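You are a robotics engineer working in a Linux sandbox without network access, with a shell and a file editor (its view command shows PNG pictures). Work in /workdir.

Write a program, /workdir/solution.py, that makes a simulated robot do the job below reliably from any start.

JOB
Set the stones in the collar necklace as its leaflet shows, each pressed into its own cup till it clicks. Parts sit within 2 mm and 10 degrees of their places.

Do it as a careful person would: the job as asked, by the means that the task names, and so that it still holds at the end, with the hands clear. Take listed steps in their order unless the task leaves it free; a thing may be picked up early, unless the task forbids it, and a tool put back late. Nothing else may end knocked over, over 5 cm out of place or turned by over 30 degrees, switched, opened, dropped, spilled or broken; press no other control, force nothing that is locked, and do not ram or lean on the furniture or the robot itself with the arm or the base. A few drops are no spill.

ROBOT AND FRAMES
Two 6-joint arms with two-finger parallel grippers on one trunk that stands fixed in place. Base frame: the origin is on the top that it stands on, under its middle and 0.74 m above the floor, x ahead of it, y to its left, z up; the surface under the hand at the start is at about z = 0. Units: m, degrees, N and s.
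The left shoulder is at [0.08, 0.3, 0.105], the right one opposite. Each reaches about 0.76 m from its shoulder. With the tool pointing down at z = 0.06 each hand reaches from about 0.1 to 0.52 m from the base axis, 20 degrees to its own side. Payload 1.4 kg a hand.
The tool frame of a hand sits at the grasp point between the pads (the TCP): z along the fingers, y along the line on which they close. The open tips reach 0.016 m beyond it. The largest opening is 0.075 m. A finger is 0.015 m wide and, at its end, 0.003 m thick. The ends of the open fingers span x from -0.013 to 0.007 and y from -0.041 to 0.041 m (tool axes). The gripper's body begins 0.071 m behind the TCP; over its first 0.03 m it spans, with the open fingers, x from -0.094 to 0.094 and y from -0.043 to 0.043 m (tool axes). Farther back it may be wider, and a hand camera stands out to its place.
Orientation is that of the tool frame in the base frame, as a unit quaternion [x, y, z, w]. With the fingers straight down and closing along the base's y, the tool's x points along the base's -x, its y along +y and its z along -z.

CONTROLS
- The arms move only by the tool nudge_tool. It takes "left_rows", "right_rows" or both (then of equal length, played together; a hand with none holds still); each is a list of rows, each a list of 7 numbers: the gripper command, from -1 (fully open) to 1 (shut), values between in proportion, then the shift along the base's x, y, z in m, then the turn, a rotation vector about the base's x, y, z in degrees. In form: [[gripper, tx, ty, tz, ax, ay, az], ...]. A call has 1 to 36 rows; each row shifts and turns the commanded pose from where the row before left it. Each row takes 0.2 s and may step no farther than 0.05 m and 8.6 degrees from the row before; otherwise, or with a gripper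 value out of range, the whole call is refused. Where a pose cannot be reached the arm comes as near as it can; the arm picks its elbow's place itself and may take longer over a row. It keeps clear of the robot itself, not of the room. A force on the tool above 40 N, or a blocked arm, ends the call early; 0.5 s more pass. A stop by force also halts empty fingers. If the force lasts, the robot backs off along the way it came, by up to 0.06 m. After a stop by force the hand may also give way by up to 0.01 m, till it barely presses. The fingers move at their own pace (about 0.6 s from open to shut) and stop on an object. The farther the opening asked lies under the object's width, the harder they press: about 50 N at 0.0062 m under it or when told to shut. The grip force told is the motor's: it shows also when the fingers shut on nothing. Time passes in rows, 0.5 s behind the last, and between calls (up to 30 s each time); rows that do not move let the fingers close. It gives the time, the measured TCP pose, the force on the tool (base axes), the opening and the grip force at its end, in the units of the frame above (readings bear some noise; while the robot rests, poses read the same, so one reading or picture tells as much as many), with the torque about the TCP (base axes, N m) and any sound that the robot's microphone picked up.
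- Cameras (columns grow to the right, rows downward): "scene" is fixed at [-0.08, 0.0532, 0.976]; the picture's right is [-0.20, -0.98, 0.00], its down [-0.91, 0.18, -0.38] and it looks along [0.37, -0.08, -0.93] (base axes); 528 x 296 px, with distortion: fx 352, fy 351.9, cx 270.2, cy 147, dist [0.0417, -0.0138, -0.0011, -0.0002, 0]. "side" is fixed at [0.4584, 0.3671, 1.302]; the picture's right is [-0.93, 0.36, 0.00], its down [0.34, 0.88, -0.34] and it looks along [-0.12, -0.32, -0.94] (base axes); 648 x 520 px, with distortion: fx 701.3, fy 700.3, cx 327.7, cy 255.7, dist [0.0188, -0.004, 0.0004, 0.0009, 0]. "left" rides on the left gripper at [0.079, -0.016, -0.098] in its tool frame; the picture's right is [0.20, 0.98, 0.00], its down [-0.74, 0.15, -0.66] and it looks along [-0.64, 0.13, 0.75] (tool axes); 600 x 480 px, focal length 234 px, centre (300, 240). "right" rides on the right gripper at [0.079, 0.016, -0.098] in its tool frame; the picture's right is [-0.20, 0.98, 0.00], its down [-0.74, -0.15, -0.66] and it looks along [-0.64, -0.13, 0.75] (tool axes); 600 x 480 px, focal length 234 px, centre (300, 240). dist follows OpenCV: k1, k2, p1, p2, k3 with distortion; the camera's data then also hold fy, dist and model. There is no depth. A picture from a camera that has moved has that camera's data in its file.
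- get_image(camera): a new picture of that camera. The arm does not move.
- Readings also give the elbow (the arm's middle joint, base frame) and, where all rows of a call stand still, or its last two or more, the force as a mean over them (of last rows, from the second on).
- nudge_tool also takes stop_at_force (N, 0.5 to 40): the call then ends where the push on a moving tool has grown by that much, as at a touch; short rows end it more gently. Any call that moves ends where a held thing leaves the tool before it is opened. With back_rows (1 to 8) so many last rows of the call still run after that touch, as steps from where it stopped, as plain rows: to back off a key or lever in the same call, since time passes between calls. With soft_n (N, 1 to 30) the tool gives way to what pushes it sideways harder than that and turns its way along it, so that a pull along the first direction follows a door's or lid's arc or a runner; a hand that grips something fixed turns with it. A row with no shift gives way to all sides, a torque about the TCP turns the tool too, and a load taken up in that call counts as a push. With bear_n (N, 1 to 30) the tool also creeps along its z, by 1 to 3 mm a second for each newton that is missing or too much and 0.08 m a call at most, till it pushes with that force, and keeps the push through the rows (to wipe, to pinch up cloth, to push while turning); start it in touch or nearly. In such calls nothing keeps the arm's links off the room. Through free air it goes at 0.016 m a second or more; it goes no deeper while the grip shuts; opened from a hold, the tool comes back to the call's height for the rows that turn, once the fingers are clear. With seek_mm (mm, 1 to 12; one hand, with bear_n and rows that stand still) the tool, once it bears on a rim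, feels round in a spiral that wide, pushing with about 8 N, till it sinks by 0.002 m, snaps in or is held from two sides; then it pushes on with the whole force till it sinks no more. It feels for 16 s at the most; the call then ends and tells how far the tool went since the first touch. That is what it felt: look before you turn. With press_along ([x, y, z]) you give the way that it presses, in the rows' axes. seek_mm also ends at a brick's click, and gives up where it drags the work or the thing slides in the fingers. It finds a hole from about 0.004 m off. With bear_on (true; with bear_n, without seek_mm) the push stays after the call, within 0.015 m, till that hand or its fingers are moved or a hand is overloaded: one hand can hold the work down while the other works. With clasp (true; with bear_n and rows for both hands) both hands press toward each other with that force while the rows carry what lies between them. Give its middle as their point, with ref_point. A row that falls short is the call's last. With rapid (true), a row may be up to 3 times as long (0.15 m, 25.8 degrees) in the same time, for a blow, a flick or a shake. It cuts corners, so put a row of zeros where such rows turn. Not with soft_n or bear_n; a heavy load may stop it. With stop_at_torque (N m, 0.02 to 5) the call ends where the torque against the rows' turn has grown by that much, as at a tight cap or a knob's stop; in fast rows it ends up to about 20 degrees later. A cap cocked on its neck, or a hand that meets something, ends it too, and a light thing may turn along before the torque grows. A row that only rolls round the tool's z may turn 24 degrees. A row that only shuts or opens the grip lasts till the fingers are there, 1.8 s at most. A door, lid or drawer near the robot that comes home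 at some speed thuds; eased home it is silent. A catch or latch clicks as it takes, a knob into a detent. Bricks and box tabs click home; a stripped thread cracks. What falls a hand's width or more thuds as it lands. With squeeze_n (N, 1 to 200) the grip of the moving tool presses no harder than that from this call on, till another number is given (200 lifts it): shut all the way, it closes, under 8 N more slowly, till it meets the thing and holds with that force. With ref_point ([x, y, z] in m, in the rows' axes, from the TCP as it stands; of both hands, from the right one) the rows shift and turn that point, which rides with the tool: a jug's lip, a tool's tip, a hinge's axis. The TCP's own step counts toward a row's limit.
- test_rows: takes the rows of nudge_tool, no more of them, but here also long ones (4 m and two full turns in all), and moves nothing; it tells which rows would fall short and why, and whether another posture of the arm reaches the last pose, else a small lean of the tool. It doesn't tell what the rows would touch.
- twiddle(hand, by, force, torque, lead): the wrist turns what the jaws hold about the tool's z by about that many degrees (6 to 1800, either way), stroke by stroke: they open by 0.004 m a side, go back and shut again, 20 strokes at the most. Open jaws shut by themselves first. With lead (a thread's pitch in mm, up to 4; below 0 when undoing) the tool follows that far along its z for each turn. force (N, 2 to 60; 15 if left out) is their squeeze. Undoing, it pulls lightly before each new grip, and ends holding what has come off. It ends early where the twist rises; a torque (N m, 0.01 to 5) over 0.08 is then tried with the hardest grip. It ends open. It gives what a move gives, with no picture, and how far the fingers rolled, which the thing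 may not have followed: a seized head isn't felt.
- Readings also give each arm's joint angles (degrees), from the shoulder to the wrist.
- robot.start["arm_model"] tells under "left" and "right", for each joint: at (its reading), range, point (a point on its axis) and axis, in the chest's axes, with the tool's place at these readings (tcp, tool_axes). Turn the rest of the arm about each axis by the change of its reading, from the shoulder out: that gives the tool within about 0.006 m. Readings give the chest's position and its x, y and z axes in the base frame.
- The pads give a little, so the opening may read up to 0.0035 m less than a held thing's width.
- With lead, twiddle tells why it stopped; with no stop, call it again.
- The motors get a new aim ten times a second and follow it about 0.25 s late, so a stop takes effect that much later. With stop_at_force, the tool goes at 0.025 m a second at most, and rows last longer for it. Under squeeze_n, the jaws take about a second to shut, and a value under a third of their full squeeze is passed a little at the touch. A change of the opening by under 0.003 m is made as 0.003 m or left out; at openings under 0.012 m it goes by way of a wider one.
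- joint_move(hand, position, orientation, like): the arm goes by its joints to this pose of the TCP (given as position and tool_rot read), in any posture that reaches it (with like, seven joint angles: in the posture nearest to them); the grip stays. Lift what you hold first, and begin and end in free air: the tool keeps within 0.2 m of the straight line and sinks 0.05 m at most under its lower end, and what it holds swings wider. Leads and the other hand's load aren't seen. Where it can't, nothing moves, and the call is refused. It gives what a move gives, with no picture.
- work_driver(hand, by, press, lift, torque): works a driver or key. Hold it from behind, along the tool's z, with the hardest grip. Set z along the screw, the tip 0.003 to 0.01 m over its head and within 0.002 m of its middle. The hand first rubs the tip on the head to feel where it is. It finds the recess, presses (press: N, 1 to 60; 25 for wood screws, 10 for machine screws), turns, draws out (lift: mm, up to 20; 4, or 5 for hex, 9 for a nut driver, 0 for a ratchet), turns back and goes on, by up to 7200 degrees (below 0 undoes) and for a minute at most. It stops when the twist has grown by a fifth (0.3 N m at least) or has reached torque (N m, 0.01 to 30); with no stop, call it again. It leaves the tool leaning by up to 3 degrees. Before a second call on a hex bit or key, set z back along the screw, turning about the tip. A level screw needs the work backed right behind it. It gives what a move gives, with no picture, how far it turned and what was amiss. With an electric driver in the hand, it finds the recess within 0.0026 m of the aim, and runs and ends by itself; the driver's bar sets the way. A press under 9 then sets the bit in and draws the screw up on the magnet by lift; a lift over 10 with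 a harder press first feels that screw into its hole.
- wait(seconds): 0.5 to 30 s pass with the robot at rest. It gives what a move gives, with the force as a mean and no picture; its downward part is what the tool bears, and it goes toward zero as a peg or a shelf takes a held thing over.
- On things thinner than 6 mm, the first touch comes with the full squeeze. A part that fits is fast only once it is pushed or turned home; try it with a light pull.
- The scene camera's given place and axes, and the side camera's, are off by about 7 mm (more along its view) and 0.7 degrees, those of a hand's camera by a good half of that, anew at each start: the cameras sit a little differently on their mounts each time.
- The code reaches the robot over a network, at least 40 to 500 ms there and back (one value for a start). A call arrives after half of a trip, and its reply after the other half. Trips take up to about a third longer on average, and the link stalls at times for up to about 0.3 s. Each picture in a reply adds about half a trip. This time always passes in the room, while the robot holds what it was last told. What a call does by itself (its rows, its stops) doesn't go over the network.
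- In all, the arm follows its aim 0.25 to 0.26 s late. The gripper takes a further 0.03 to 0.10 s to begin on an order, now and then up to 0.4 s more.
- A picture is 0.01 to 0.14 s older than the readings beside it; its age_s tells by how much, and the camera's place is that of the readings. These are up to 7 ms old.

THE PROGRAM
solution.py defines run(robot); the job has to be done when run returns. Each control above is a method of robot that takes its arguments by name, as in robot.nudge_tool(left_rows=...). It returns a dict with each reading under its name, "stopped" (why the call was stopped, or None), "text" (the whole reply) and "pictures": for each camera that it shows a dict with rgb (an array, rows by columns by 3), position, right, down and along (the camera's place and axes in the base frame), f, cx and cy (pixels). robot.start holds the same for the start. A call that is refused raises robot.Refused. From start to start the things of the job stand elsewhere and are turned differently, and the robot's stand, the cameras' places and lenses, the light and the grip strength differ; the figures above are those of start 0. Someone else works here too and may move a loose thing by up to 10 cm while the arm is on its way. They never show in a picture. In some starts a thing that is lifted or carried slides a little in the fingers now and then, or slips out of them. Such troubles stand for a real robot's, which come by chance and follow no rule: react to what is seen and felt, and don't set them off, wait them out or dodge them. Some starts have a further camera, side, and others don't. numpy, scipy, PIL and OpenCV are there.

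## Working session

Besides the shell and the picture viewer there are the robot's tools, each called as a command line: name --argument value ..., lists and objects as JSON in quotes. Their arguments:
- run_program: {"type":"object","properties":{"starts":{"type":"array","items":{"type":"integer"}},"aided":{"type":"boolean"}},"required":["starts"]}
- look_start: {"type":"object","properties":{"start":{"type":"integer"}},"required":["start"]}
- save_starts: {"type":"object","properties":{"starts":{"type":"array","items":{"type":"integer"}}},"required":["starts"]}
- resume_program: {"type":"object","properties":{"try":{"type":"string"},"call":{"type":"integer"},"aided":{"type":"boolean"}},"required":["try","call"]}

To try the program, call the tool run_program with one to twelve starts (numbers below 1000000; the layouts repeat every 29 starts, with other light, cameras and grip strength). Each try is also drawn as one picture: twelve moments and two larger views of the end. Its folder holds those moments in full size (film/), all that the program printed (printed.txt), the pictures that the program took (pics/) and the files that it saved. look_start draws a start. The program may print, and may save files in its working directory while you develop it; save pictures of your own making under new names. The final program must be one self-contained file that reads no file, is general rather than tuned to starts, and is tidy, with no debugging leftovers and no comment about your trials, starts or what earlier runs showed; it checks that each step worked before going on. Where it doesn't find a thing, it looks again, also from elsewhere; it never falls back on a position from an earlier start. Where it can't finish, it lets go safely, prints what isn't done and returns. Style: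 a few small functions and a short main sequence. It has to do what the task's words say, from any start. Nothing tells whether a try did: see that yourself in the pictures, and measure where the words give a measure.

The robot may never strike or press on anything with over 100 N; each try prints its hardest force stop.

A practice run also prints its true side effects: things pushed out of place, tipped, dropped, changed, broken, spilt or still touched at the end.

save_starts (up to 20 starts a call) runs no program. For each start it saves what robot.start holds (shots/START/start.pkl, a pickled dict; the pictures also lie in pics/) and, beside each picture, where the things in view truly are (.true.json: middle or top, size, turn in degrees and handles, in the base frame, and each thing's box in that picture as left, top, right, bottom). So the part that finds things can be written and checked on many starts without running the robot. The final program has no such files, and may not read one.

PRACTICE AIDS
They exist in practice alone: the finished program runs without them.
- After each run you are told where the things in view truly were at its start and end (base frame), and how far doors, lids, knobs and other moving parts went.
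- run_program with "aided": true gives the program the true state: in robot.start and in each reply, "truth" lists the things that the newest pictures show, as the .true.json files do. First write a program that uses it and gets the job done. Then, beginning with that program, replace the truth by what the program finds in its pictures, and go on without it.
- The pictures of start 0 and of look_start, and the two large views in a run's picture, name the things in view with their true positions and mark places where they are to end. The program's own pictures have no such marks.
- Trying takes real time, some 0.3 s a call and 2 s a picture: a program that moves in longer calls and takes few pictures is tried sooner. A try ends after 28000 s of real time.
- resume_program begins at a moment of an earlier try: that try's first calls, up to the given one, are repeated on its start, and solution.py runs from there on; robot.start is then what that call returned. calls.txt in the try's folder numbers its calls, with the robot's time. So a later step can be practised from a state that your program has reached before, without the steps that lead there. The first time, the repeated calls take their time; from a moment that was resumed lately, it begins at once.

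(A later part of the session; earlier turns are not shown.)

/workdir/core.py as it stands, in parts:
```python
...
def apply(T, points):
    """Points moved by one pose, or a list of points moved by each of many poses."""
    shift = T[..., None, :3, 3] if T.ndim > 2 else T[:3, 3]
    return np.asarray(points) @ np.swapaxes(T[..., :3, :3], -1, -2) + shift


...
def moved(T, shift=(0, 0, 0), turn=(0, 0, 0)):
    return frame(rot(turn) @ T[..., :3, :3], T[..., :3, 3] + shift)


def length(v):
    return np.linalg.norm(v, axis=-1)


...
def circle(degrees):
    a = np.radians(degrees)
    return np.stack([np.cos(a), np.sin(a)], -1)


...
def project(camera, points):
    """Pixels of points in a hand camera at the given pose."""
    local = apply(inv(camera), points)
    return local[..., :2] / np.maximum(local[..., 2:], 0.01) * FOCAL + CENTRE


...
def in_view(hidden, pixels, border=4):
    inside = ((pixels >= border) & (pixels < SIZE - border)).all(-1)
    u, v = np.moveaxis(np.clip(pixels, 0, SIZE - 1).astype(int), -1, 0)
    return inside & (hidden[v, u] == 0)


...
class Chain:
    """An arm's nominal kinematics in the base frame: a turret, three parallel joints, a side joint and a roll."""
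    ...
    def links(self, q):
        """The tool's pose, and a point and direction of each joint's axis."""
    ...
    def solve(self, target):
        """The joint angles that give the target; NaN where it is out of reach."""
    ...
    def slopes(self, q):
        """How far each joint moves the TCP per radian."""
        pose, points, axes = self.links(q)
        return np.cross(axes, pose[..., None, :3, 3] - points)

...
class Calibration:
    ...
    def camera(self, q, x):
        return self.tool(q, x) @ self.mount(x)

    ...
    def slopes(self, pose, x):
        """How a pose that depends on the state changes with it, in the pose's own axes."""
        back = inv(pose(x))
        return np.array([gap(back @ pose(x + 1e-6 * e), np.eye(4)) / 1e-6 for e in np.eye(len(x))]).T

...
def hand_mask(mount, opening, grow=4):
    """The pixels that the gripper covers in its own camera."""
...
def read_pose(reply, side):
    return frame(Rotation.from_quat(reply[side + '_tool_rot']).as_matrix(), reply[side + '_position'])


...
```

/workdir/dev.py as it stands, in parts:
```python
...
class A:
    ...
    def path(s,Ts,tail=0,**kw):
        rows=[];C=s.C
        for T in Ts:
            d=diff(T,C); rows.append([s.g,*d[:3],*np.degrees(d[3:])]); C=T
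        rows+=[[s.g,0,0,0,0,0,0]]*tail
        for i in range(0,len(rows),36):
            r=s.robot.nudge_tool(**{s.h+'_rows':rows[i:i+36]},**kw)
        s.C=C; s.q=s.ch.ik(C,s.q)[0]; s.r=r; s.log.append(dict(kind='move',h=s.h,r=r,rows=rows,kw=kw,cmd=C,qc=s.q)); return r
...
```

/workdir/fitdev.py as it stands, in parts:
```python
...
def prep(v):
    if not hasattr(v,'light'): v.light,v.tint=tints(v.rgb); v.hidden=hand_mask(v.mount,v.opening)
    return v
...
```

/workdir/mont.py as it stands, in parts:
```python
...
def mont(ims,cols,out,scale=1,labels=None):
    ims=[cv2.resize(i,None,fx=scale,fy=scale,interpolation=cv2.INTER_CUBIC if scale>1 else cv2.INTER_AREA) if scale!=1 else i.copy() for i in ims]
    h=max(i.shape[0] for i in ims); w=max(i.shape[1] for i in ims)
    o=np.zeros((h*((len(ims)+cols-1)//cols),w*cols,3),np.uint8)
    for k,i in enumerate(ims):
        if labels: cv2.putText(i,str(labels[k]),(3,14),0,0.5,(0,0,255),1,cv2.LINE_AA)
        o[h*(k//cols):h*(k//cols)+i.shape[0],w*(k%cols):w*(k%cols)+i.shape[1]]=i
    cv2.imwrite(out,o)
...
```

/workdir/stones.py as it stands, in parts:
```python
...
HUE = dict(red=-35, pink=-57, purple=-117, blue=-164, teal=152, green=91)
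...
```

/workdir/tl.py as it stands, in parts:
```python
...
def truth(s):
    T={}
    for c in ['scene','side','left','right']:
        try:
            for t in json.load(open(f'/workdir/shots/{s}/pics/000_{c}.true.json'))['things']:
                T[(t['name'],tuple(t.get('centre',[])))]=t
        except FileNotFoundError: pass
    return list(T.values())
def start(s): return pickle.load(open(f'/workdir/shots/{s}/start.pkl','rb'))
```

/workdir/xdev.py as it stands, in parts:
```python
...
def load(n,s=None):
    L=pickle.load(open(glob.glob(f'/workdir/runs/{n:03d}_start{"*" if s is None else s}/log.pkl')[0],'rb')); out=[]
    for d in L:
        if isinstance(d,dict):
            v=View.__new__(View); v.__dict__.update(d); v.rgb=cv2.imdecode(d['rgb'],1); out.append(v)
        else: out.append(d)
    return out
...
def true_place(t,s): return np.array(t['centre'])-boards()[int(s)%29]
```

```bash
cd /workdir && sed -n 340,398p core.py; cat stones.py
```

```text
class Calibration:
    """Learns from pictures how an arm's readings relate to the board: a Kalman filter over edge offsets."""

    def __init__(self, chain, board, mount):
        self.chain, self.nominal_base, self.nominal_mount = chain, inv(board), mount
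        self.x, self.P = np.zeros(len(PRIOR_SPREAD)), np.diag(PRIOR_SPREAD ** 2)
        self.lever_at_home = chain.levers(chain.home)

    def slack(self, q, x):
        return x[OFFSET] + x[SAG] * (self.chain.levers(q) - self.lever_at_home) + x[PLAY]

    def base(self, x):
        return small(x[BASE]) @ self.nominal_base

    def tool(self, q, x):
        return self.base(x) @ self.chain.pose(q + self.slack(q, x))

    def mount(self, x):
        return self.nominal_mount @ small(x[MOUNT])

    def camera(self, q, x):
        return self.tool(q, x) @ self.mount(x)

    @staticmethod
    def collar(x):
        return frame(rot(x[COLLAR][2] * UP), np.r_[x[COLLAR][:2], 0])

    def joints(self, target):
        """The readings at which the tool is truly at the target."""
        q = self.chain.solve(inv(self.base(self.x)) @ target)
        return q - self.slack(q - self.slack(q, self.x), self.x)

    def slopes(self, pose, x):
        """How a pose that depends on the state changes with it, in the pose's own axes."""
        back = inv(pose(x))
        return np.array([gap(back @ pose(x + 1e-6 * e), np.eye(4)) / 1e-6 for e in np.eye(len(x))]).T

    def update(self, measure, P, reach, noise):
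        """Fits the state to what measure(x, reach) finds, narrowing the search. Gives the state and its spread."""
        x, weight = self.x.copy(), np.linalg.inv(P)
        for reach in [r for r in (24, 16, 10, 6, 4) if r < reach] + [2.5, 2, 1.5]:
            offsets, J = measure(x, reach)
            scale, step = max(reach / 4, 0.4), np.zeros_like(x)
            for _ in range(6):
                w = 1 / (1 + ((offsets - J @ step) / scale) ** 2) / (noise * scale) ** 2
                H = weight + J.T * w @ J
                step = np.linalg.solve(H, J.T * w @ offsets - weight @ (x - self.x))
            x += step
        return x, np.linalg.inv(H), np.abs(offsets - J @ step)

    def see_fingers(self, grey, opening):
        """Fits the camera's place on the hand to the fingers' outline. Tells whether that worked."""
        shades = 100 * np.log(grey / 20 + 1)

        def measure(x, reach):
            mount = self.mount(x)
            points, normals = finger_edges(mount, opening)
from core import *

# ---------------------------------------------------------------- stones

HUE = dict(red=-35, pink=-57, purple=-117, blue=-164, teal=152, green=91)
SPINS = dict(round=[0], square=[15, 45, 75], oval=range(0, 180, 30), drop=range(0, 360, 30))
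COMPASS = circle(np.arange(0, 360, 10))
MIDDLE = {cut: np.array([2 * (cut == 'drop'), 0, 7]) * MM for cut in SPINS}


def shape(cut, dense=False):
    """Points on a stone, ring by ring from base to crown; the origin is where the cup's middle will be."""
    ring = girdle(cut)[0] * (0.98 if cut in ('oval', 'drop') else 1)
    if cut == 'square':
        ring = np.r_[ring[:dense * len(ring):2], 12 * MM * circle([0, 90, 180, 270])]
    if cut == 'drop':
        ring = np.r_[ring, [[18.8 * MM, 0]]]
    rings = [(1, 0), (1, 10.2), (0.64, 13.9)] if cut == 'square' else [(1, 0), (1, 10.8), (0.85, 12.8), (0.5, 14.2), (0.2, 14.9)]
    rings += [(0.3, 0), (0.65, 0), (1, 3.5), (1, 7)] * dense
    return np.vstack([at_height(MIDDLE[cut][:2] + share * (ring - MIDDLE[cut][:2]), z * MM) for share, z in rings])


SHAPE, SKIN = ({cut: shape(cut, dense) for cut in SPINS} for dense in (False, True))


def tints(rgb):
    """Log brightness, and two colour axes with the picture's cast taken out."""
    r, g, b = cv2.split(np.log(cv2.GaussianBlur(rgb.astype(np.float32), (0, 0), 0.6) + 12))
    tint = cv2.merge([(r - b) * 0.707, (2 * g - r - b) * 0.408])
    some = tint[::6, ::6].reshape(-1, 2)
    some = some[some[:, 0] < np.percentile(some[:, 0], 30) + 0.15]
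    return cv2.GaussianBlur(rgb.mean(2, dtype=np.float32), (0, 0), 0.5), tint - np.median(some, 0)


def outlines(cut, poses, camera, count=44):
    """Points evenly spaced along the outline that each pose would show, and their outward image normals."""
    corners = apply(poses, SHAPE[cut])
    pixels = project(camera, corners)
    order = np.argmax(pixels @ COMPASS.T, 1)[:, np.r_[:len(COMPASS), 0]]
    each = np.arange(len(poses))[:, None]
    corners, sides = corners[each, order], np.diff(pixels[each, order], axis=1)
    ends = np.cumsum(length(sides), 1)
    along = (np.arange(count) + 0.5) / count * ends[:, -1:]
    k = (ends[:, None] < along[..., None]).sum(2)
    back = (ends[each, k] - along) / length(sides[each, k])
    points = corners[each, k + 1] + back[..., None] * (corners[each, k] - corners[each, k + 1])
    return points, unit(sides[each, k])[..., ::-1] * [1, -1]


def unhidden(view, points):
    """Which points neither the hand nor the board and collar hide."""
    sight = unit(view.camera[:3, 3] - points)
    clear = [ground_distance(points + t * MM * sight, RIM_Z) > -MM for t in (2, 5, 9, 14)]
    return np.all(clear, 0) & in_view(view.hidden, project(view.camera, points))


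def layers(view, colour):
    """Brightness, and how much each pixel has of the colour."""
    tint = view.tint @ circle(HUE[colour]) if colour in HUE else -length(view.tint)
    return cv2.merge([view.light, tint.astype(np.float32)])


def edginess(fall, level, colour):
    """How much a fall in the layers looks like the stone's outline, from 0 to 1."""
    light, tint = np.abs(fall[..., 0]) / (level + 20), np.maximum(fall[..., 1], 0)
    if colour in HUE:
        return 0.5 * light / (light + 0.15) + 0.5 * tint / (tint + 0.07)
    return (light + tint) / (light + tint + 0.07)


def seek_outline(image, colour, pixels, normals, reach):
    """How far along each normal the outline lies, and how plain it is."""
    t = np.arange(-reach - 1.25, reach + 1.26, 0.5)
    line = pixels[..., None, :] + t[:, None] * normals[..., None, :]
    beside = normals[..., None, ::-1] * [1, -1]
    profile = sum(sample(image, (line + k * beside).reshape(-1, len(t), 2)) for k in (-1, 0, 1)) / 3
    strength, t = edginess(profile[:, :-3] - profile[:, 3:], profile[..., :1].mean(1), colour), t[:-3] + 0.75
    peak = (strength[:, 1:-1] >= strength[:, :-2]) & (strength[:, 1:-1] >= strength[:, 2:])
    k, i = np.argmax(peak * strength[:, 1:-1] * (1 - 0.3 * (t[1:-1] / reach) ** 2), 1) + 1, np.arange(len(peak))
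    a, b, c = strength[i, k - 1], strength[i, k], strength[i, k + 1]
    offset = t[k] + 0.5 * np.clip(0.5 * (a - c) / np.minimum(a - 2 * b + c, -1e-6), -0.5, 0.5)
    return offset.reshape(pixels.shape[:-1]), (b * peak[i, k - 1]).reshape(pixels.shape[:-1])


def resting(cut, poses):
    """The stone's points nearest the ground: their gaps to it, its normals there, and weights."""
    points = apply(poses, SKIN[cut])
    gaps = ground_distance(points)
    normals = np.stack([ground_distance(points + 1e-4 * e) - gaps for e in np.eye(3)], -1) / 1e-4
    near = np.exp((gaps.min(1, keepdims=True) - gaps) / (0.5 * MM))
    return points, gaps, normals, near / near.sum(1, keepdims=True)


def align(colour, poses, views, spread, grounded=True):
    """Draws each pose onto the outlines in the views. Gives the poses and how well each then fits."""
    cut, images = CUT[colour], [layers(view, colour) for view in views]
    weight = np.diag(1 / np.r_[spread, [0.6] * 2 * len(views)] ** 2)
    x, middles = np.zeros((len(poses), len(weight))), apply(poses, [MIDDLE[cut]])

    def slopes(points, pull):
        J = np.zeros(points.shape[:2] + (len(weight),))
        J[..., :3], J[..., 3:6] = pull, np.cross(points - middles - x[:, None, :3], pull)
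        return J

    for reach in (4, 3, 3, 2, 2, 1.5, 1.5, 1.5):
        now = frame(rot(x[:, 3:6]) @ poses[:, :3, :3], middles[:, 0] + x[:, :3]) @ frame(p=-MIDDLE[cut])
        found = []
        for k, (view, image) in enumerate(zip(views, images)):
            points, normals = outlines(cut, now, view.camera)
            shift = slice(6 + 2 * k, 8 + 2 * k)
            offset, strength = seek_outline(image, colour, project(view.camera, points) + x[:, None, shift], normals, reach)
            J = slopes(points, -pixel_slopes(view.camera, points, normals)[..., :3] @ view.camera[:3, :3].T)
            J[..., shift] = normals
            found.append((offset, strength, unhidden(view, points), J))
        offset, strength, seen, J = (np.concatenate(part, 1) for part in zip(*found))
        fit = seen * strength / (1 + (offset / max(reach / 2.5, 0.7)) ** 2)
        points, gaps, normals, near = resting(cut, now)
        hold = grounded * near / (0.25 * MM) ** 2
        J, offset = np.concatenate([J, slopes(points, normals)], 1), np.c_[offset, -gaps]
        JW = np.swapaxes(J, 1, 2) * np.c_[3 * fit, hold][:, None]
        x += np.linalg.solve(JW @ J + weight, JW @ offset[..., None] - weight @ x[..., None])[..., 0]
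    strain = dot(x @ weight, x) + grounded * (gaps.min(1) / (0.3 * MM)) ** 2
    align.last = (offset, strength, seen, x)
    return now, (fit.sum(1) - 0.2 * strain) / (seen.sum(1) + 10)


def ground_height(points):
    on_board = (np.abs(points[..., :2]) < BOARD_HALF).all(-1)
    return np.max([on_board * BOARD_Z, (length(points[..., :2] - PLATE_MIDDLE) < plate_radius(points)) * PLATE_Z,
                   (length(points[..., :2] - NECK) < DISC_RADIUS) * RIM_Z], 0)


def attitudes(cut):
    """Orientations that cover all the ways in which a stone can lie."""
    found = []
    for tilt in np.linspace(0, 180, 9):
        flat = tilt in (0, 180)
        for spin in [0] if flat else SPINS[cut]:
            for yaw in range(0, dict(round=1, square=90, oval=180, drop=360)[cut] if flat else 360, 18):
                found.append([yaw, tilt, spin])
    return Rotation.from_euler('ZYZ', found, degrees=True).as_matrix()


def edge_maps(view, colour, centre, half):
    """For each compass direction, how much like the outline the surroundings of each pixel look."""
    image = layers(view, colour)
    grid = np.stack(np.meshgrid(*[np.arange(-half, half + 1)] * 2), -1) + centre
    level, maps = cv2.blur(sample(image, grid)[..., 0], (7, 7)), []
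    for normal in COMPASS[::2]:
        fall = sample(image, grid - 0.75 * normal) - sample(image, grid + 0.75 * normal)
        along = sample(image, grid - 0.75 * normal[::-1] * [1, -1]) - sample(image, grid + 0.75 * normal[::-1] * [1, -1])
        strength = edginess(fall, level, colour) - 0.5 * edginess(np.abs(along), level, colour)
        maps.append(cv2.GaussianBlur(cv2.dilate(strength.astype(np.float32), np.ones((3, 3))), (0, 0), 0.8))
    return np.array(maps)


def likely_poses(colour, place, views, count=16):
    """The poses near a place whose outlines best meet the edges in the views."""
    cut, half = CUT[colour], 70
    poses = frame(attitudes(cut), place * [1, 1, 0]) @ frame(p=-MIDDLE[cut])
    heights = ground_height(place + at_height(0.016 * COMPASS, 0))
    poses[:, 2, 3] += heights.min() - apply(poses, SHAPE[cut])[..., 2].min(1)
    steps = np.arange(-4.5, 4.6, 1.5) * MM
    shifts = np.stack(np.meshgrid(steps, steps, np.arange(0, np.ptp(heights) + MM, 2.5 * MM)), -1).reshape(-1, 3)
    score = np.zeros((len(poses), len(shifts)))
    for view in views:
        centre = project(view.camera, place)
        maps = edge_maps(view, colour, centre, half)
        points, normals = outlines(cut, poses, view.camera, 28)
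        way = np.rint(np.degrees(np.arctan2(normals[..., 1], normals[..., 0])) / 20).astype(int) % len(maps)
        u, v = np.moveaxis(np.rint(project(view.camera, points) - centre).astype(int) + half, -1, 0)
        du, dv = np.rint(project(view.camera, place + shifts) - centre).astype(int).T
        index = np.ravel_multi_index((way, v, u), maps.shape, 'clip')
        for k, step in enumerate(dv * maps.shape[2] + du):
            score[:, k] += maps.take(index + step, mode='clip').mean(1)
    tilts = np.rint(np.degrees(np.arccos(np.clip(poses[:, 2, 2], -1, 1))))
    rank = np.argsort(-score.max(1))
    best = np.unique(np.r_[rank[:count], rank[np.unique(tilts[rank], return_index=True)[1]]])
    return moved(poses[best], shifts[score[best].argmax(1)])


def fit_stone(colour, place, views):
    """The pose in which a stone rests near a place, and how well the views bear it out."""
    poses, scores = align(colour, likely_poses(colour, place, views), views, np.r_[[3 * MM] * 3, [0.25] * 3])
    fit_stone.last = poses, scores
    return poses[scores.argmax()], scores.max()
```

```bash
cd /workdir && cat xdev.py fitdev.py solution.py tmp/fg.py; cat tl.py; cat mont.py; ls runs | tail -30
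```

```text
"dev helpers on top of core"
import pickle, core, time, glob
from core import *
np.set_printoptions(linewidth=200,suppress=True,precision=1)
LOG=[]; TAG=['']
class Spy:
    def __init__(s,r): s.r=r; s.start=r.start; s.Refused=r.Refused; s.got={}; s.tests=[]; s.calls=[]
    def get_image(s,**k): s.got=s.r.get_image(**k); return s.got
    def test_rows(s,**k):
        r=s.r.test_rows(**k); s.tests.append((k,r['text'],s.last)); return r
    def nudge_tool(s,**k):
        s.last=r=s.r.nudge_tool(**k); s.calls.append((k,{a:b for a,b in r.items() if a not in('truth','pictures','text')})); s.last=s.calls[-1][1]; return r
    def __getattr__(s,n): return getattr(s.r,n)
_look=Hand.look
def look(self,*a,tag=None,**k):
    v=_look(self,*a,**k); v.tag=TAG[0] if tag is None else tag; v.side=self.side; v.reply={k:x for k,x in self.reply.items() if k not in('pictures','truth','arm_model')}; v.q=self.q; v.aim=self.aim; v.truth=self.robot.got.get('truth'); v.board=self.board(); v.x=self.calibration.x.copy()
    LOG.append(v); return v
Hand.look=look
def save(name='log.pkl'):
    out=[]
    for v in LOG:
        d=dict(v.__dict__); d['rgb']=cv2.imencode('.png',v.rgb)[1]; out.append({k:x for k,x in d.items() if not k.startswith('_')})
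    pickle.dump(out,open(name,'wb'))
def load(n,s=None):
    L=pickle.load(open(glob.glob(f'/workdir/runs/{n:03d}_start{"*" if s is None else s}/log.pkl')[0],'rb')); out=[]
    for d in L:
        if isinstance(d,dict):
            v=View.__new__(View); v.__dict__.update(d); v.rgb=cv2.imdecode(d['rgb'],1); out.append(v)
        else: out.append(d)
    return out
def extra(r): return {k:v for k,v in r.items() if not k.startswith(('left','right','chest')) and k not in('text','pictures','truth','time_s','arm_model') and v is not None}
import json, os
def boards():
    if os.path.exists('/workdir/tmp/boards.json'): return {int(k):np.array(v) for k,v in json.load(open('/workdir/tmp/boards.json')).items()}
    from tl import truth,start
    out={}
    for s in range(29):
        p=find_board(list(start(s)['pictures'].values()))[:3,3]
        out[s]=[round((p[0]-.31)/.05)*.05+.31,round((p[1]+.02)/.05)*.05-.02,0]
    json.dump(out,open('/workdir/tmp/boards.json','w')); return boards()
def true_place(t,s): return np.array(t['centre'])-boards()[int(s)%29]
from xdev import *
import stones
from stones import *
from mont import mont
def prep(v):
    if not hasattr(v,'light'): v.light,v.tint=tints(v.rgb); v.hidden=hand_mask(v.mount,v.opening)
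    return v
def groups(run,starts):
    G=[]
    for s in starts:
        for v in load(run,s):
            if v.tag!='close': continue
            now=[t for t in v.truth if t['name']==v.about['name'] and length(np.array(t['centre'])-v.about['centre'])<0.003]
            if not now: continue
            if G and G[-1]['s']==s and G[-1]['t']==v.about: G[-1]['views'].append(v)
            else: G.append(dict(s=s,t=v.about,views=[v],colour=v.about['name'].split()[0],p=true_place(v.about,s)))
    return G
def overlay(v,cut,pose,half=30,z=3):
    c=project(v.camera,apply(pose,[MIDDLE[cut]]))[0]
    im=cv2.resize(cv2.getRectSubPix(v.rgb,(2*half,2*half),tuple(map(float,c)))[...,::-1],None,fx=z,fy=z,interpolation=cv2.INTER_CUBIC)
    im=np.clip(im*min(3,230/np.percentile(im,97)),0,255).astype(np.uint8).copy()
    pts,n=outlines(cut,pose[None],v.camera); px=(project(v.camera,pts[0])-c)*z+half*z-0.5
    for p,ok in zip(px,unhidden(v,pts[0])): cv2.circle(im,tuple((p*16).astype(int).tolist()),14,(0,255,255) if ok else (0,0,255),-1,cv2.LINE_AA,4)
    return im
def kit_overlay(v,z=1.6):
    im=cv2.resize(v.rgb[...,::-1],None,fx=z,fy=z,interpolation=cv2.INTER_CUBIC)
    for oc,pose in enumerate((v.camera,inv(v.collar)@v.camera)):
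        pts,n=visible_edges(EDGES[EDGES[:,8]==oc],pose,hand_mask(v.mount,v.opening),1.5)
        for p in project(pose,pts): cv2.circle(im,tuple((((p+.5)*z-.5)*16).astype(int).tolist()),16,(0,0,255),-1,cv2.LINE_AA,4)
    return im
import sys; sys.path.insert(0,'/workdir')
from xdev import *
class S:
    def __init__(s,t,b): s.name=t['name']; s.p=np.array(t['centre'])-b
    def post(s): return s.p,0.017,s.p[2]+0.012
SURVEY=[(0.3,48,0.1,90,-25),(0.41,40,0.09,90,-15),(0.4,15,0.09,90,-15),(0.28,22,0.1,90,-25),(0.27,-5,0.11,90,-25),(0.3,10,0.11,-90,-25),(0.3,40,0.1,-90,-25),(0.25,68,0.1,-90,-25)]
def run(robot):
    robot=Spy(robot)
    st=robot.start; B=find_board(list(st['pictures'].values())); stones=[]
    p=B[:3,3]; b=np.array([round((p[0]-.31)/.05)*.05+.31,round((p[1]+.02)/.05)*.05-.02,0])
    H=[Hand(robot,s,B,stones) for s in ('left','right')]
    for h in H: h.park()
    for h in H:
        c=h.calibration; sg=1 if h.side=='left' else -1
        h.travel(h.around_foot(0.2,68,0.09,22,-5))
        for w in (0.03,0.075):
            h.set_opening(w); rgb=h.picture(); ok=c.see_fingers(rgb.mean(2,dtype=np.float32),h.reading('grip_width')); print('f' if ok else 'FAIL',end=' ')
        for p,yaw,tilt in (([-0.05,sg*0.04,0.1],-sg*60,10),([0.0,sg*0.03,0.08],sg*10,15),([-0.02,0,0.08],-sg*110,25)):
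            print(h.look(tag='cal').agreeing if h.travel(pointing(p,yaw,tilt)) else 'X',end=' ')
        for s in SURVEY:
            print(h.look(tag='survey').agreeing if h.travel(h.around_foot(*s)) else 'X',end=' ')
        print(h.park())
    T=robot.get_image(camera='side')['truth']
    stones[:]=[S(t,b) for t in T if 'stone' in t['name']]; TAG[0]='close'
    for h in H:
        todo=[t for t in T if 'stone' in t['name'] and (t['centre'][1]>0)==(h.side=='left')]
        todo.sort(key=lambda t:t['centre'][0])
        for t in todo:
            if t['tilt']<10 and (t['name'][:3] in('tea','red','gre') or t['name'][:3]=='whi' and t['centre'][2]>0.012): continue
            V=h.look_around(S(t,b).p,3)
            for v in V: v.about=t
            print(t['name'][:4],t['tilt'],[v.agreeing for v in V],end='; ')
        h.park()
    print(sum('fall short' in t[1] for t in robot.tests),len(robot.tests))
    save(); pickle.dump((robot.tests,robot.calls),open('calls.pkl','wb'))
import sys; sys.path.insert(0,'/workdir')
from fitdev import *
G=groups(int(sys.argv[1]),[int(s) for s in sys.argv[2].split(',')]); nv=int(sys.argv[3])
ims=[];rng=np.random.default_rng(0)
for g in G:
    cut=CUT[g['colour']]; V=[prep(v) for v in g['views']][:nv]; t0=time.time()
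    P,sc=fit_stone(g['colour'],g['p']+np.r_[rng.uniform(-3,3,2),0]*MM,V); g['pose']=P
    A,S=fit_stone.last; other=np.degrees(np.arccos(np.clip(A[:,:3,2]@P[:3,2],-1,1)))>25
    tilt=np.degrees(np.arccos(P[2,2])); c=np.array([4.7*MM*(cut=='drop'),0,7.4*MM])
    bad=abs(tilt-g['t']['tilt'])>12
    print(g['s'],g['colour'],len(V),g['t']['tilt'],round(tilt),'yaw',g['t']['yaw'],round(np.degrees(np.arctan2(P[1,0],P[0,0]))),(apply(P,c)-g['p'])*1000,sc.round(2),'next',S[other].max().round(2),f'{time.time()-t0:.1f}s','BAD'*int(bad))
    if bad or sc-S[other].max()<0.03: ims+=[overlay(v,cut,P) for v in V]
pickle.dump([g['pose'] for g in G],open(f'tmp/poses{sys.argv[1]}.pkl','wb'))
if ims: mont(ims[:48],9,'tmp/a.png')
import json, cv2, numpy as np, pickle
def truth(s):
    T={}
    for c in ['scene','side','left','right']:
        try:
            for t in json.load(open(f'/workdir/shots/{s}/pics/000_{c}.true.json'))['things']:
                T[(t['name'],tuple(t.get('centre',[])))]=t
        except FileNotFoundError: pass
    return list(T.values())
def start(s): return pickle.load(open(f'/workdir/shots/{s}/start.pkl','rb'))
import sys, cv2, numpy as np, glob
def mont(ims,cols,out,scale=1,labels=None):
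    ims=[cv2.resize(i,None,fx=scale,fy=scale,interpolation=cv2.INTER_CUBIC if scale>1 else cv2.INTER_AREA) if scale!=1 else i.copy() for i in ims]
    h=max(i.shape[0] for i in ims); w=max(i.shape[1] for i in ims)
    o=np.zeros((h*((len(ims)+cols-1)//cols),w*cols,3),np.uint8)
    for k,i in enumerate(ims):
        if labels: cv2.putText(i,str(labels[k]),(3,14),0,0.5,(0,0,255),1,cv2.LINE_AA)
        o[h*(k//cols):h*(k//cols)+i.shape[0],w*(k%cols):w*(k%cols)+i.shape[1]]=i
    cv2.imwrite(out,o)
if __name__=='__main__':
    fs=sys.argv[3:]
    mont([cv2.imread(f) for f in fs],int(sys.argv[1]),'/workdir/tmp/a.png',float(sys.argv[2]),[f.split('/')[-1][:-4] for f in fs])
002_start1
004_start0
005_start0
006_start0
007_start1
007_start12
007_start5
008_start12
009_start12
010_start12
011_start12
012_start0
013_start11
013_start16
013_start28
013_start4
014_start14
014_start17
014_start2
014_start23
014_start26
014_start28
```

View /workdir/start0/pics/000_side.png

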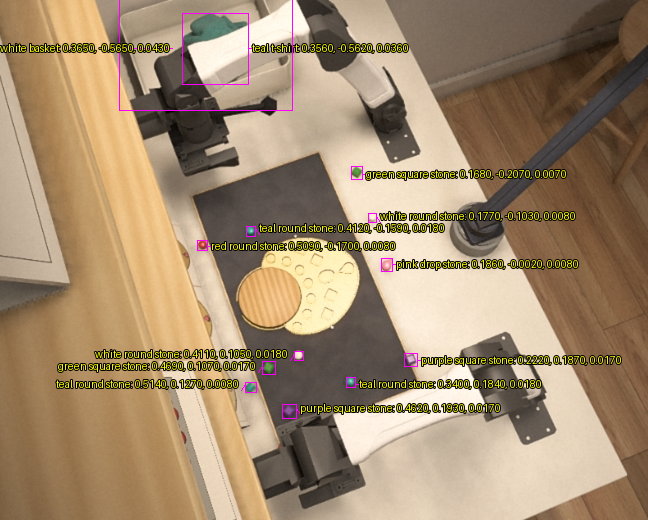

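```bash
cd /workdir && cat runs/010_start12/printed.txt | cut -c1-260 | tail -40; echo ------; cat runs/011_start12/printed.txt | cut -c1-260 | tail -30; ls runs/011_start12 runs/012_start0; cat runs/012_start0/printed.txt | cut -c1-200 | tail -12
```

```text
start 74.8 [0.369, 0.0911, 0.0452] [-2.5, 2.2, -0.9] None 0.0143 {'taken': '', 'arm_model': {'left': {'at': [0.47, 24.71, 0.0, 75.47, 80.54, 89.57, 0.6], 'range': [[-148.0, 173.0], [-88.0, 118.0], [0.0, 0.0], [2.0, 175.0], [-88.0, 88.0], [2.0, 178.0], [-118.0,
bear5 76.6 [0.3708, 0.0906, 0.0358] [2.9, -2.0, 3.1] [2.84, -2.15, 2.3] 0.0143 {}
bear10 78.3 [0.3705, 0.0906, 0.0353] [5.7, -4.6, 9.8] [4.98, -4.08, 8.62] 0.0143 {}
bear15 80.1 [0.3702, 0.0906, 0.0348] [4.8, -4.4, 13.3] [5.61, -4.2, 13.12] 0.0143 {}
bear20 81.8 [0.3699, 0.0909, 0.0336] [4.2, -3.6, 17.0] [4.53, -3.9, 17.45] 0.0143 {}
bear25 83.5 [0.3701, 0.0914, 0.0331] [2.8, -2.8, 24.3] [3.01, -2.95, 21.89] 0.0143 {}
bear30 85.3 [0.3692, 0.0916, 0.0322] [0.9, -2.6, 27.5] [1.56, -2.18, 26.17] 0.0143 {}
bear30 89.1 [0.3679, 0.0923, 0.0296] [0.1, -1.6, 30.8] [0.13, -1.18, 29.8] 0.0143 {}
[([0.368, 0.086, 0.021], 3, [0.013, 0.029])]
down 90.8 [0.3677, 0.0925, 0.0275] [0.9, -1.9, 33.9] [0.85, -1.56, 33.99] 0.0143 {}
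down 92.1 [0.3677, 0.0924, 0.0273] [0.7, -1.4, 38.5] [0.66, -2.11, 37.65] 0.0143 {}
down 93.2 [0.3673, 0.0919, 0.0346] [0.5, 0.4, 3.1] None 0.0143 {'stopped': 'stopped in row 2 (left hand): the force on the tool passed its limit at 43 N (the readings are from after the stop); the commanded pose is now the measured one', 'heard': 'snap', 'stop
[([0.366, 0.087, 0.021], 3, [0.013, 0.029])]
up 94.7 [0.3655, 0.0935, 0.0401] [-3.8, 4.0, -1.4] None 0.0493 {'stops so far': '1, the hardest at 43 N'}
up 95.8 [0.3663, 0.093, 0.0525] [-2.2, 1.8, -1.9] None 0.0493 {'stops so far': '1, the hardest at 43 N'}
up 97.0 [0.366, 0.0934, 0.0651] [-0.6, 1.2, -2.2] None 0.0493 {'stops so far': '1, the hardest at 43 N'}
up 98.1 [0.3667, 0.0928, 0.0802] [-1.3, 1.0, -2.0] None 0.0493 {'stops so far': '1, the hardest at 43 N'}
up 99.2 [0.3673, 0.0926, 0.0954] [-1.5, 2.5, -3.9] None 0.0493 {'stops so far': '1, the hardest at 43 N'}
up 100.3 [0.3671, 0.0933, 0.1109] [-1.7, 0.9, -3.0] None 0.0493 {'stops so far': '1, the hardest at 43 N'}
up 101.5 [0.3673, 0.0935, 0.129] [-4.2, 3.2, -3.0] None 0.0493 {'stops so far': '1, the hardest at 43 N'}
up 102.4 [0.367, 0.0941, 0.1331] [-2.9, 2.2, -3.0] None 0.0493 {'stops so far': '1, the hardest at 43 N'}
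[([0.366, 0.087, 0.021], 0, [0.013, 0.028])]
------
bear5 77.2 [0.3706, 0.0906, 0.0357] [7.9, -4.4, 6.0] [3.05, -2.29, 3.79] 0.0143 None None
[([0.368, 0.086, 0.022], 1, [0.014, 0.029])]
open 79.1 [0.3715, 0.0894, 0.0334] [1.3, -2.0, 2.9] [1.61, -1.17, 3.13] 0.0242 None None
[([0.368, 0.086, 0.022], 0, [0.014, 0.029])]
jm 80.4 [0.3691, 0.0908, 0.0449] [-0.5, 1.0, -2.1] None 0.0242 None None
[([0.368, 0.086, 0.022], 0, [0.014, 0.029])]
shut 82.3 [0.3695, 0.0905, 0.051] [-0.5, 1.8, -0.7] [-0.63, 0.64, -0.74] 0.0 None None
bear3 84.6 [0.3719, 0.089, 0.0469] [4.4, -3.2, 6.8] [2.81, -2.02, 4.29] 0.0 None None
bear6 86.9 [0.3718, 0.0894, 0.0468] [3.6, -2.8, 7.6] [5.38, -4.01, 7.9] 0.0 None None
bear9 89.2 [0.372, 0.0899, 0.0461] [0.9, -2.2, 10.4] [4.26, -3.12, 9.91] 0.0 None None
bear12 91.6 [0.3721, 0.0902, 0.0458] [4.4, -3.1, 14.1] [4.95, -3.96, 13.32] 0.0 None None
bear15 93.9 [0.3723, 0.0898, 0.0446] [3.5, -3.8, 15.7] [4.39, -3.78, 15.59] 0.0 snap None
bear18 96.2 [0.3722, 0.09, 0.0443] [2.9, -1.9, 18.1] [3.17, -3.08, 17.87] 0.0 None None
bear21 98.6 [0.3722, 0.09, 0.0441] [2.1, -1.7, 21.7] [2.43, -2.8, 21.02] 0.0 None None
bear25 101.0 [0.3721, 0.0901, 0.0437] [2.0, -3.1, 24.4] [1.93, -2.51, 24.16] 0.0 None None
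bear30 104.7 [0.3704, 0.091, 0.0409] [0.2, -1.7, 30.4] [0.43, -1.75, 29.0] 0.0 None None
[([0.368, 0.086, 0.021], 1, [0.013, 0.028])]
jm 106.1 [0.3664, 0.0934, 0.0645] [-2.0, 2.0, -3.3] None 0.0 None None
[([0.368, 0.086, 0.021], 0, [0.013, 0.028])]
runs/011_start12:
calls.txt
film
film.png
pics
printed.txt
solution.py

runs/012_start0:
calls.txt
film
film.png
pics
printed.txt
solution.py
{'stopped': None, 'text': "left hand would fall short: row 9, 10, 11, 12, 13, 14, 15, 16, 17, 18, 19, 20, 21 (row 9: the arm would meet the robot's body; short by 0.004 m and 0.0 degrees; no clear pos
0 0 0 left hand would fall short: row 9, 10, 11, 12, 13, 14, 15, 16, 17, 18, 19, 20, 21 (row 9: the arm would meet the robot's body; short by 0.004 m and 0.0 degrees; no clear posture reaches the last
0 -20 0 left hand would fall short: row 13, 14, 15, 16, 17, 18, 19, 20, 21 (row 13: the arm would meet the robot's body; short by 0.004 m and 0.0 degrees; no clear posture reaches the last pose from h
0 -38 0 left hand would fall short: row 17, 18, 19, 20, 21 (row 17: the arm would meet the robot's body; short by 0.008 m and 0.0 degrees; no clear posture reaches the last pose from here; it does wit
0 20 0 left hand would fall short: row 6, 7, 8, 9, 10, 11, 12, 13, 14, 15, 16, 17, 18, 19, 20, 21 (row 6: the arm would meet the robot's body; short by 0.01 m and 0.0 degrees; no clear posture reaches
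45 0 0 left hand would fall short: row 16, 17, 18, 19, 20, 21 (row 16: the arm would meet the robot's body; short by 0.01 m and 0.0 degrees; no clear posture reaches the last pose from here)
45 -30 0 left hand would fall short: row 19, 20, 21 (row 19: the arm would meet the robot's body; short by 0.01 m and 0.0 degrees; no clear posture reaches the last pose from here)
90 0 0 left hand would fall short: row 13, 14, 15, 16, 17, 18, 19, 20, 21 (row 13: the arm would meet the robot's body; short by 0.012 m and 0.0 degrees; no clear posture reaches the last pose from he
90 -30 0 left hand would fall short: row 14, 15, 16, 17, 18, 19, 20, 21 (row 14: the arm would meet the robot's body; short by 0.009 m and 0.0 degrees; no clear posture reaches the last pose from here
90 30 0 left hand would fall short: row 13, 14, 15, 16, 17, 18, 19, 20, 21 (row 13: the arm would meet the robot's body; short by 0.011 m and 0.0 degrees; no clear posture reaches the last pose from h
90 0 30 left hand would fall short: row 11, 12, 13, 14, 15, 16, 17, 18, 19, 20, 21 (row 11: the arm would meet the robot's body; short by 0.007 m and 0.0 degrees; no clear posture reaches the last pos
90 0 -30 left hand would fall short: row 16, 17, 18, 19, 20, 21 (row 16: the arm would meet the robot's body; short by 0.005 m and 0.0 degrees; no clear posture reaches the last pose from here)
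```

```bash
cd /workdir && python3 -c "
from xdev import *
t,c=pickle.load(open('runs/014_start2/calls.pkl','rb'))
print(len(c)); print(c[5][1]); print(len(c[5][0]['left_rows']))
from tl import *
for s in (2,3,4,10):
    for t in truth(s):
        if 'stone' in t['name'] and t['tilt']>10: print(s,t)
"
```

```text
49
{'stopped': None, 'time_s': 18.6, 'left_position': [0.3024, 0.0247, 0.1014], 'left_tool_rot': [0.489, 0.868, -0.037, 0.075], 'left_wrist_force': [-3.9, 4.2, -2.5], 'left_mean force': [-4.27, 4.56, -2.04], 'left_wrist_torque': [0.1, -0.01, -0.04], 'left_grip_width': 0.0751, 'left_gripper_force': 0.0, 'left_joint angles': [49.2, 21.6, 0.0, 83.2, 65.6, 88.9, -9.4], 'left_elbow': [0.137, 0.211, 0.3499], 'right_position': [0.2089, -0.4485, 0.1975], 'right_tool_rot': [0.377, 0.918, -0.051, 0.115], 'right_wrist_force': [2.9, -0.8, 1.9], 'right_mean force': [2.45, -1.09, 2.38], 'right_wrist_torque': [0.09, 0.06, 0.05], 'right_grip_width': 0.0751, 'right_gripper_force': 0.0, 'right_joint angles': [-44.6, -14.5, 0.0, 99.7, 80.4, 90.4, 0.0], 'right_elbow': [0.0269, -0.268, 0.3608], "left joints allow a turn about the tool's z of": [110.0, -130.0], 'chest position': [-0.0001, 0.0002, 0.1049], 'chest axes': [[1.0, 0.0, 0.0], [0.0, 1.0, 0.0], [0.0, 0.0, 1.0]]}
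11
2 {'name': 'red round stone', 'centre': [0.312, 0.285, 0.008], 'size': [0.016, 0.016, 0.015], 'yaw': 3.0, 'tilt': 90, 'foot_top_z': [-0.002, 0.018]}
2 {'name': 'pink drop stone', 'centre': [0.195, -0.064, 0.007], 'size': [0.019, 0.028, 0.015], 'yaw': 126.0, 'tilt': 90, 'foot_top_z': [-0.008, 0.023]}
3 {'name': 'red round stone', 'centre': [0.323, 0.329, 0.008], 'size': [0.016, 0.016, 0.015], 'yaw': -18.0, 'tilt': 136, 'foot_top_z': [-0.005, 0.021]}
3 {'name': 'blue oval stone', 'centre': [0.162, 0.232, 0.014], 'size': [0.022, 0.03, 0.015], 'yaw': 109.0, 'tilt': 35, 'foot_top_z': [-0.003, 0.03]}
4 {'name': 'red round stone', 'centre': [0.472, -0.288, 0.008], 'size': [0.016, 0.016, 0.015], 'yaw': 159.0, 'tilt': 135, 'foot_top_z': [-0.004, 0.02], 'box': [311, 215, 326, 231]}
4 {'name': 'green square stone', 'centre': [0.275, -0.359, 0.007], 'size': [0.024, 0.024, 0.014], 'yaw': 40.0, 'tilt': 180, 'foot_top_z': [0.0, 0.015]}
4 {'name': 'pink drop stone', 'centre': [0.157, -0.14, 0.007], 'size': [0.019, 0.028, 0.015], 'yaw': 92.0, 'tilt': 90, 'foot_top_z': [-0.008, 0.023]}
10 {'name': 'blue oval stone', 'centre': [0.214, 0.206, 0.015], 'size': [0.022, 0.03, 0.015], 'yaw': 75.0, 'tilt': 42, 'foot_top_z': [-0.003, 0.032]}
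```

```bash
cd /workdir && cat > tmp/kreg.py <<'E'
import sys; sys.path.insert(0,'/workdir')
from xdev import *
from tl import start
X=[];Y=[];Q=[]
for s in (2,14,17,23,26,28):
    t,c=pickle.load(open(f'runs/014_start{s}/calls.pkl','rb'))
    st=start(s)
    for side in ('left','right'):
        ch=Chain(st,side); T=ch.pose(ch.first)
        for k,r in c:
            rows=k.get(side+'_rows')
            if not rows: continue
            for row in rows: T=moved(T,row[1:4],np.radians(row[4:7]))
            if r['stopped']: print('stopped',r['stopped']); T=read_pose(r,side); continue
            if side+'_mean force' not in r: continue
            a=ch.solve(T); q=ch.solve(read_pose(r,side))
            pose,pts,ax=ch.links(q)
            tau=ch.slopes(q)@np.array(r[side+'_mean force'])+ax@np.array(r[side+'_wrist_torque'])
            X.append(a-q);Y.append(tau);Q.append([s,side=='left'])
X=np.array(X);Y=np.array(Y);Q=np.array(Q)
np.set_printoptions(precision=2)
print(len(X),np.degrees(X.mean(0)),np.degrees(X.std(0)))
for j in range(6):
    p=np.polyfit(X[:,j],Y[:,j],1); print(j,p,np.corrcoef(X[:,j],Y[:,j])[0,1].round(2))
for s in np.unique(Q[:,0]):
    for l in (0,1):
        m=(Q[:,0]==s)&(Q[:,1]==l); print(s,l,m.sum(),np.degrees(X[m].mean(0)),np.degrees(np.abs(X[m]).max(0)),np.array([np.polyfit(X[m,j],Y[m,j],1)[0] for j in range(6)]).round(0))
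E
python3 tmp/kreg.py
```

```text
269 [ 0.09  0.09  0.09 -0.15  0.02 -0.01] [0.3  0.61 0.62 0.46 0.45 0.41]
0 [-30.38   0.06] -0.37
1 [26.84 -0.02] 0.52
2 [-96.45   0.14] -0.73
3 [28.27  0.16] 0.23
4 [0.04 0.02] 0.0
5 [-8.07 -0.03] -0.32
2 0 17 [ 0.11  0.06  0.03 -0.12 -0.   -0.06] [0.54 1.02 1.02 0.7  0.76 0.69] [ -49.   23. -127.   32.    2.  -14.]
2 1 25 [ 0.21 -0.05  0.51 -0.5   0.03  0.09] [0.86 0.82 1.95 1.85 0.76 0.89] [-36.  33. -51.   2.   2.  -3.]
14 0 20 [ 0.03  0.29 -0.14 -0.02  0.01 -0.01] [0.42 1.09 1.45 0.98 0.64 0.71] [   2.   32. -116.   31.   -1.  -13.]
14 1 26 [ 0.09  0.07  0.05 -0.16  0.07  0.12] [0.6  1.03 0.92 0.82 0.85 0.7 ] [ -38.   39. -146.   27.   -0.   -5.]
17 0 20 [ 0.12  0.2  -0.16 -0.01  0.07 -0.01] [0.59 1.35 1.9  1.29 0.86 0.75] [ -4.  22. -94.  45.  -3. -14.]
17 1 26 [ 0.08 -0.04  0.16 -0.21  0.03 -0.06] [0.65 1.4  1.51 1.17 0.79 0.82] [ -57.   36. -128.   74.    4.  -10.]
23 0 17 [ 0.03  0.12  0.01 -0.02  0.06  0.  ] [0.33 1.09 1.26 1.07 0.54 0.7 ] [ -45.   18. -102.   16.    7.  -18.]
23 1 26 [ 0.05  0.2  -0.03 -0.07 -0.04 -0.05] [0.4  1.17 1.33 0.83 0.8  0.83] [ -27.   39. -123.   53.   -1.   -9.]
26 0 23 [ 0.1   0.01  0.14 -0.2   0.05 -0.03] [0.59 1.   1.11 1.13 0.73 0.96] [ -43.   29. -116.   44.   -8.   -3.]
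26 1 26 [ 0.01  0.11  0.14 -0.17  0.03 -0.12] [0.61 1.04 1.25 1.05 0.7  0.67] [ -40.    5. -106.   24.   -0.  -10.]
28 0 20 [ 0.28  0.15  0.04 -0.02 -0.03  0.17] [1.32 1.14 1.5  1.25 0.71 0.96] [-16.  18. -66.  22.   3.  -4.]
28 1 23 [ 0.01  0.05  0.17 -0.2  -0.   -0.14] [0.56 1.62 1.93 1.12 0.76 1.1 ] [-12.  27. -89.  21.  -1.  -5.]
```

```bash
cd /workdir && cat > tmp/sv.py <<'E'
import sys; sys.path.insert(0,'/workdir')
from fitdev import *
from tl import truth
ims=[];lab=[]
for s in (2,14,17,23,26,28):
    L=[v for v in load(14,s) if v.tag in('survey','cal')]
    for t in truth(s):
        if t['name'].startswith('white round') and t['centre'][2]<0.012:
            p=true_place(t,s); c=[]
            for v in L:
                px=project(v.camera,p[None])
                if in_view(hand_mask(v.mount,v.opening,10),px,12)[0] and apply(inv(v.camera),p)[2]>0.02: c.append((length(v.camera[:3,3]-p),v,px[0]))
            c.sort(key=lambda a:a[0])
            for d,v,px in (c+c*5)[:6]:
                ims.append(cv2.getRectSubPix(v.rgb,(50,50),tuple(map(float,px)))[...,::-1]); lab.append(f'{s} {d:.2f}')
mont(ims,12,'tmp/a.png',2.6,lab); print(len(ims))
E
python3 tmp/sv.py
```

```text
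18
```

View /workdir/tmp/a.png

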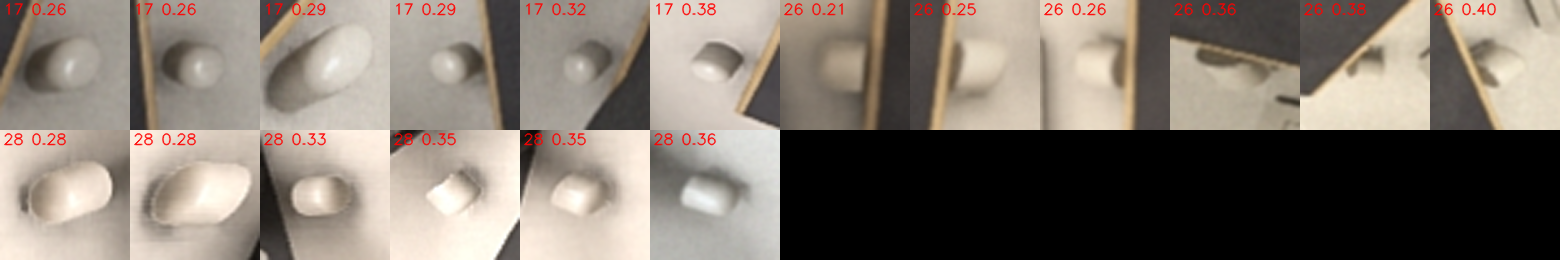

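```bash
cd /workdir
cat > tmp/cs.py <<'E'
import sys; sys.path.insert(0,'/workdir')
from fitdev import *
from tl import truth,start
import collections
print(collections.Counter(t['name'] for s in range(29) for t in truth(s)))
D=collections.defaultdict(list)
for run,ss in ((13,(4,11,28,16)),(14,(2,14,17,23,26,28))):
  for s in ss:
    for v in load(run,s):
        if v.tag not in('survey','cal'): continue
        prep(v); ref=np.percentile(v.light,90)
        for t in v.truth:
            if 'stone' not in t['name']: continue
            p=true_place(t,s); px=project(v.camera,p[None]); loc=apply(inv(v.camera),p)
            if loc[2]<0.03 or length(loc)>0.33 or not in_view(hand_mask(v.mount,v.opening,10),px,12)[0]: continue
            r=int(234*0.005/loc[2]); u,w=px[0].astype(int)
            tt=v.tint[w-r:w+r+1,u-r:u+r+1].reshape(-1,2).mean(0); l=v.light[w-r:w+r+1,u-r:u+r+1].mean()/ref
            D[t['name'].split()[0]].append([*tt,l,s,v.side=='left'])
im=np.full((700,1400,3),255,np.uint8)
col=dict(red=(0,0,255),pink=(200,120,255),purple=(200,0,120),blue=(255,80,0),teal=(160,160,0),green=(0,180,0),white=(0,0,0))
for c,a in D.items():
    a=np.array(a); h=np.degrees(np.arctan2(a[:,1],a[:,0])); h=(h-HUE.get(c,0)+180)%360-180
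    np.set_printoptions(precision=2)
    print(c,len(a),'dhue',np.percentile(h,[1,10,50,90,99]).round(),'sat',np.percentile(length(a[:,:2]),[1,10,50,90,99]),'light',np.percentile(a[:,2],[1,10,50,90,99]))
    for x in a:
        cv2.circle(im,(int(350+x[0]*330),int(350-x[1]*330)),2,col[c],-1)
        if c in('red','pink','white'): cv2.circle(im,(int(750+length(x[:2])*600),int(690-x[2]*500)),2,col[c],-1)
cv2.imwrite('tmp/a.png',im)
E
python3 tmp/cs.py
```

```text
Counter({'teal round stone': 87, 'red round stone': 58, 'white round stone': 58, 'purple square stone': 58, 'green square stone': 58, 'blue oval stone': 29, 'pink drop stone': 29, 'teal t-shirt': 22, 'white basket': 21, 'short brown ring cone': 19, 'black project board': 9, 'short white ring cone': 8, 'collar necklace': 4, 'short beige ring cone': 3, 'collar leaflet': 1})
teal 206 dhue [-6. -2. -1. -0. -0.] sat [0.41 0.64 0.76 0.86 0.9 ] light [0.22 0.37 0.51 0.64 0.71]
pink 34 dhue [-16.  -9.  -1.   3.  17.] sat [0.22 0.28 0.34 0.38 0.41] light [0.39 0.5  0.73 0.85 0.87]
red 91 dhue [-1. -0.  1.  3.  9.] sat [0.56 0.65 0.75 0.83 0.93] light [0.2  0.34 0.46 0.56 0.6 ]
purple 100 dhue [-5. -1.  1.  4.  7.] sat [0.3  0.45 0.56 0.61 0.62] light [0.19 0.31 0.46 0.57 0.76]
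green 85 dhue [-9. -6. -2.  1.  6.] sat [0.16 0.48 0.56 0.6  0.62] light [0.21 0.28 0.37 0.43 0.8 ]
white 77 dhue [-177.   -1.   30.  162.  179.] sat [0.   0.01 0.01 0.04 0.06] light [0.65 0.75 0.93 1.04 1.14]
blue 27 dhue [-6. -5. -1.  0.  1.] sat [0.22 0.43 0.55 0.86 0.91] light [0.33 0.39 0.52 0.7  0.92]
```

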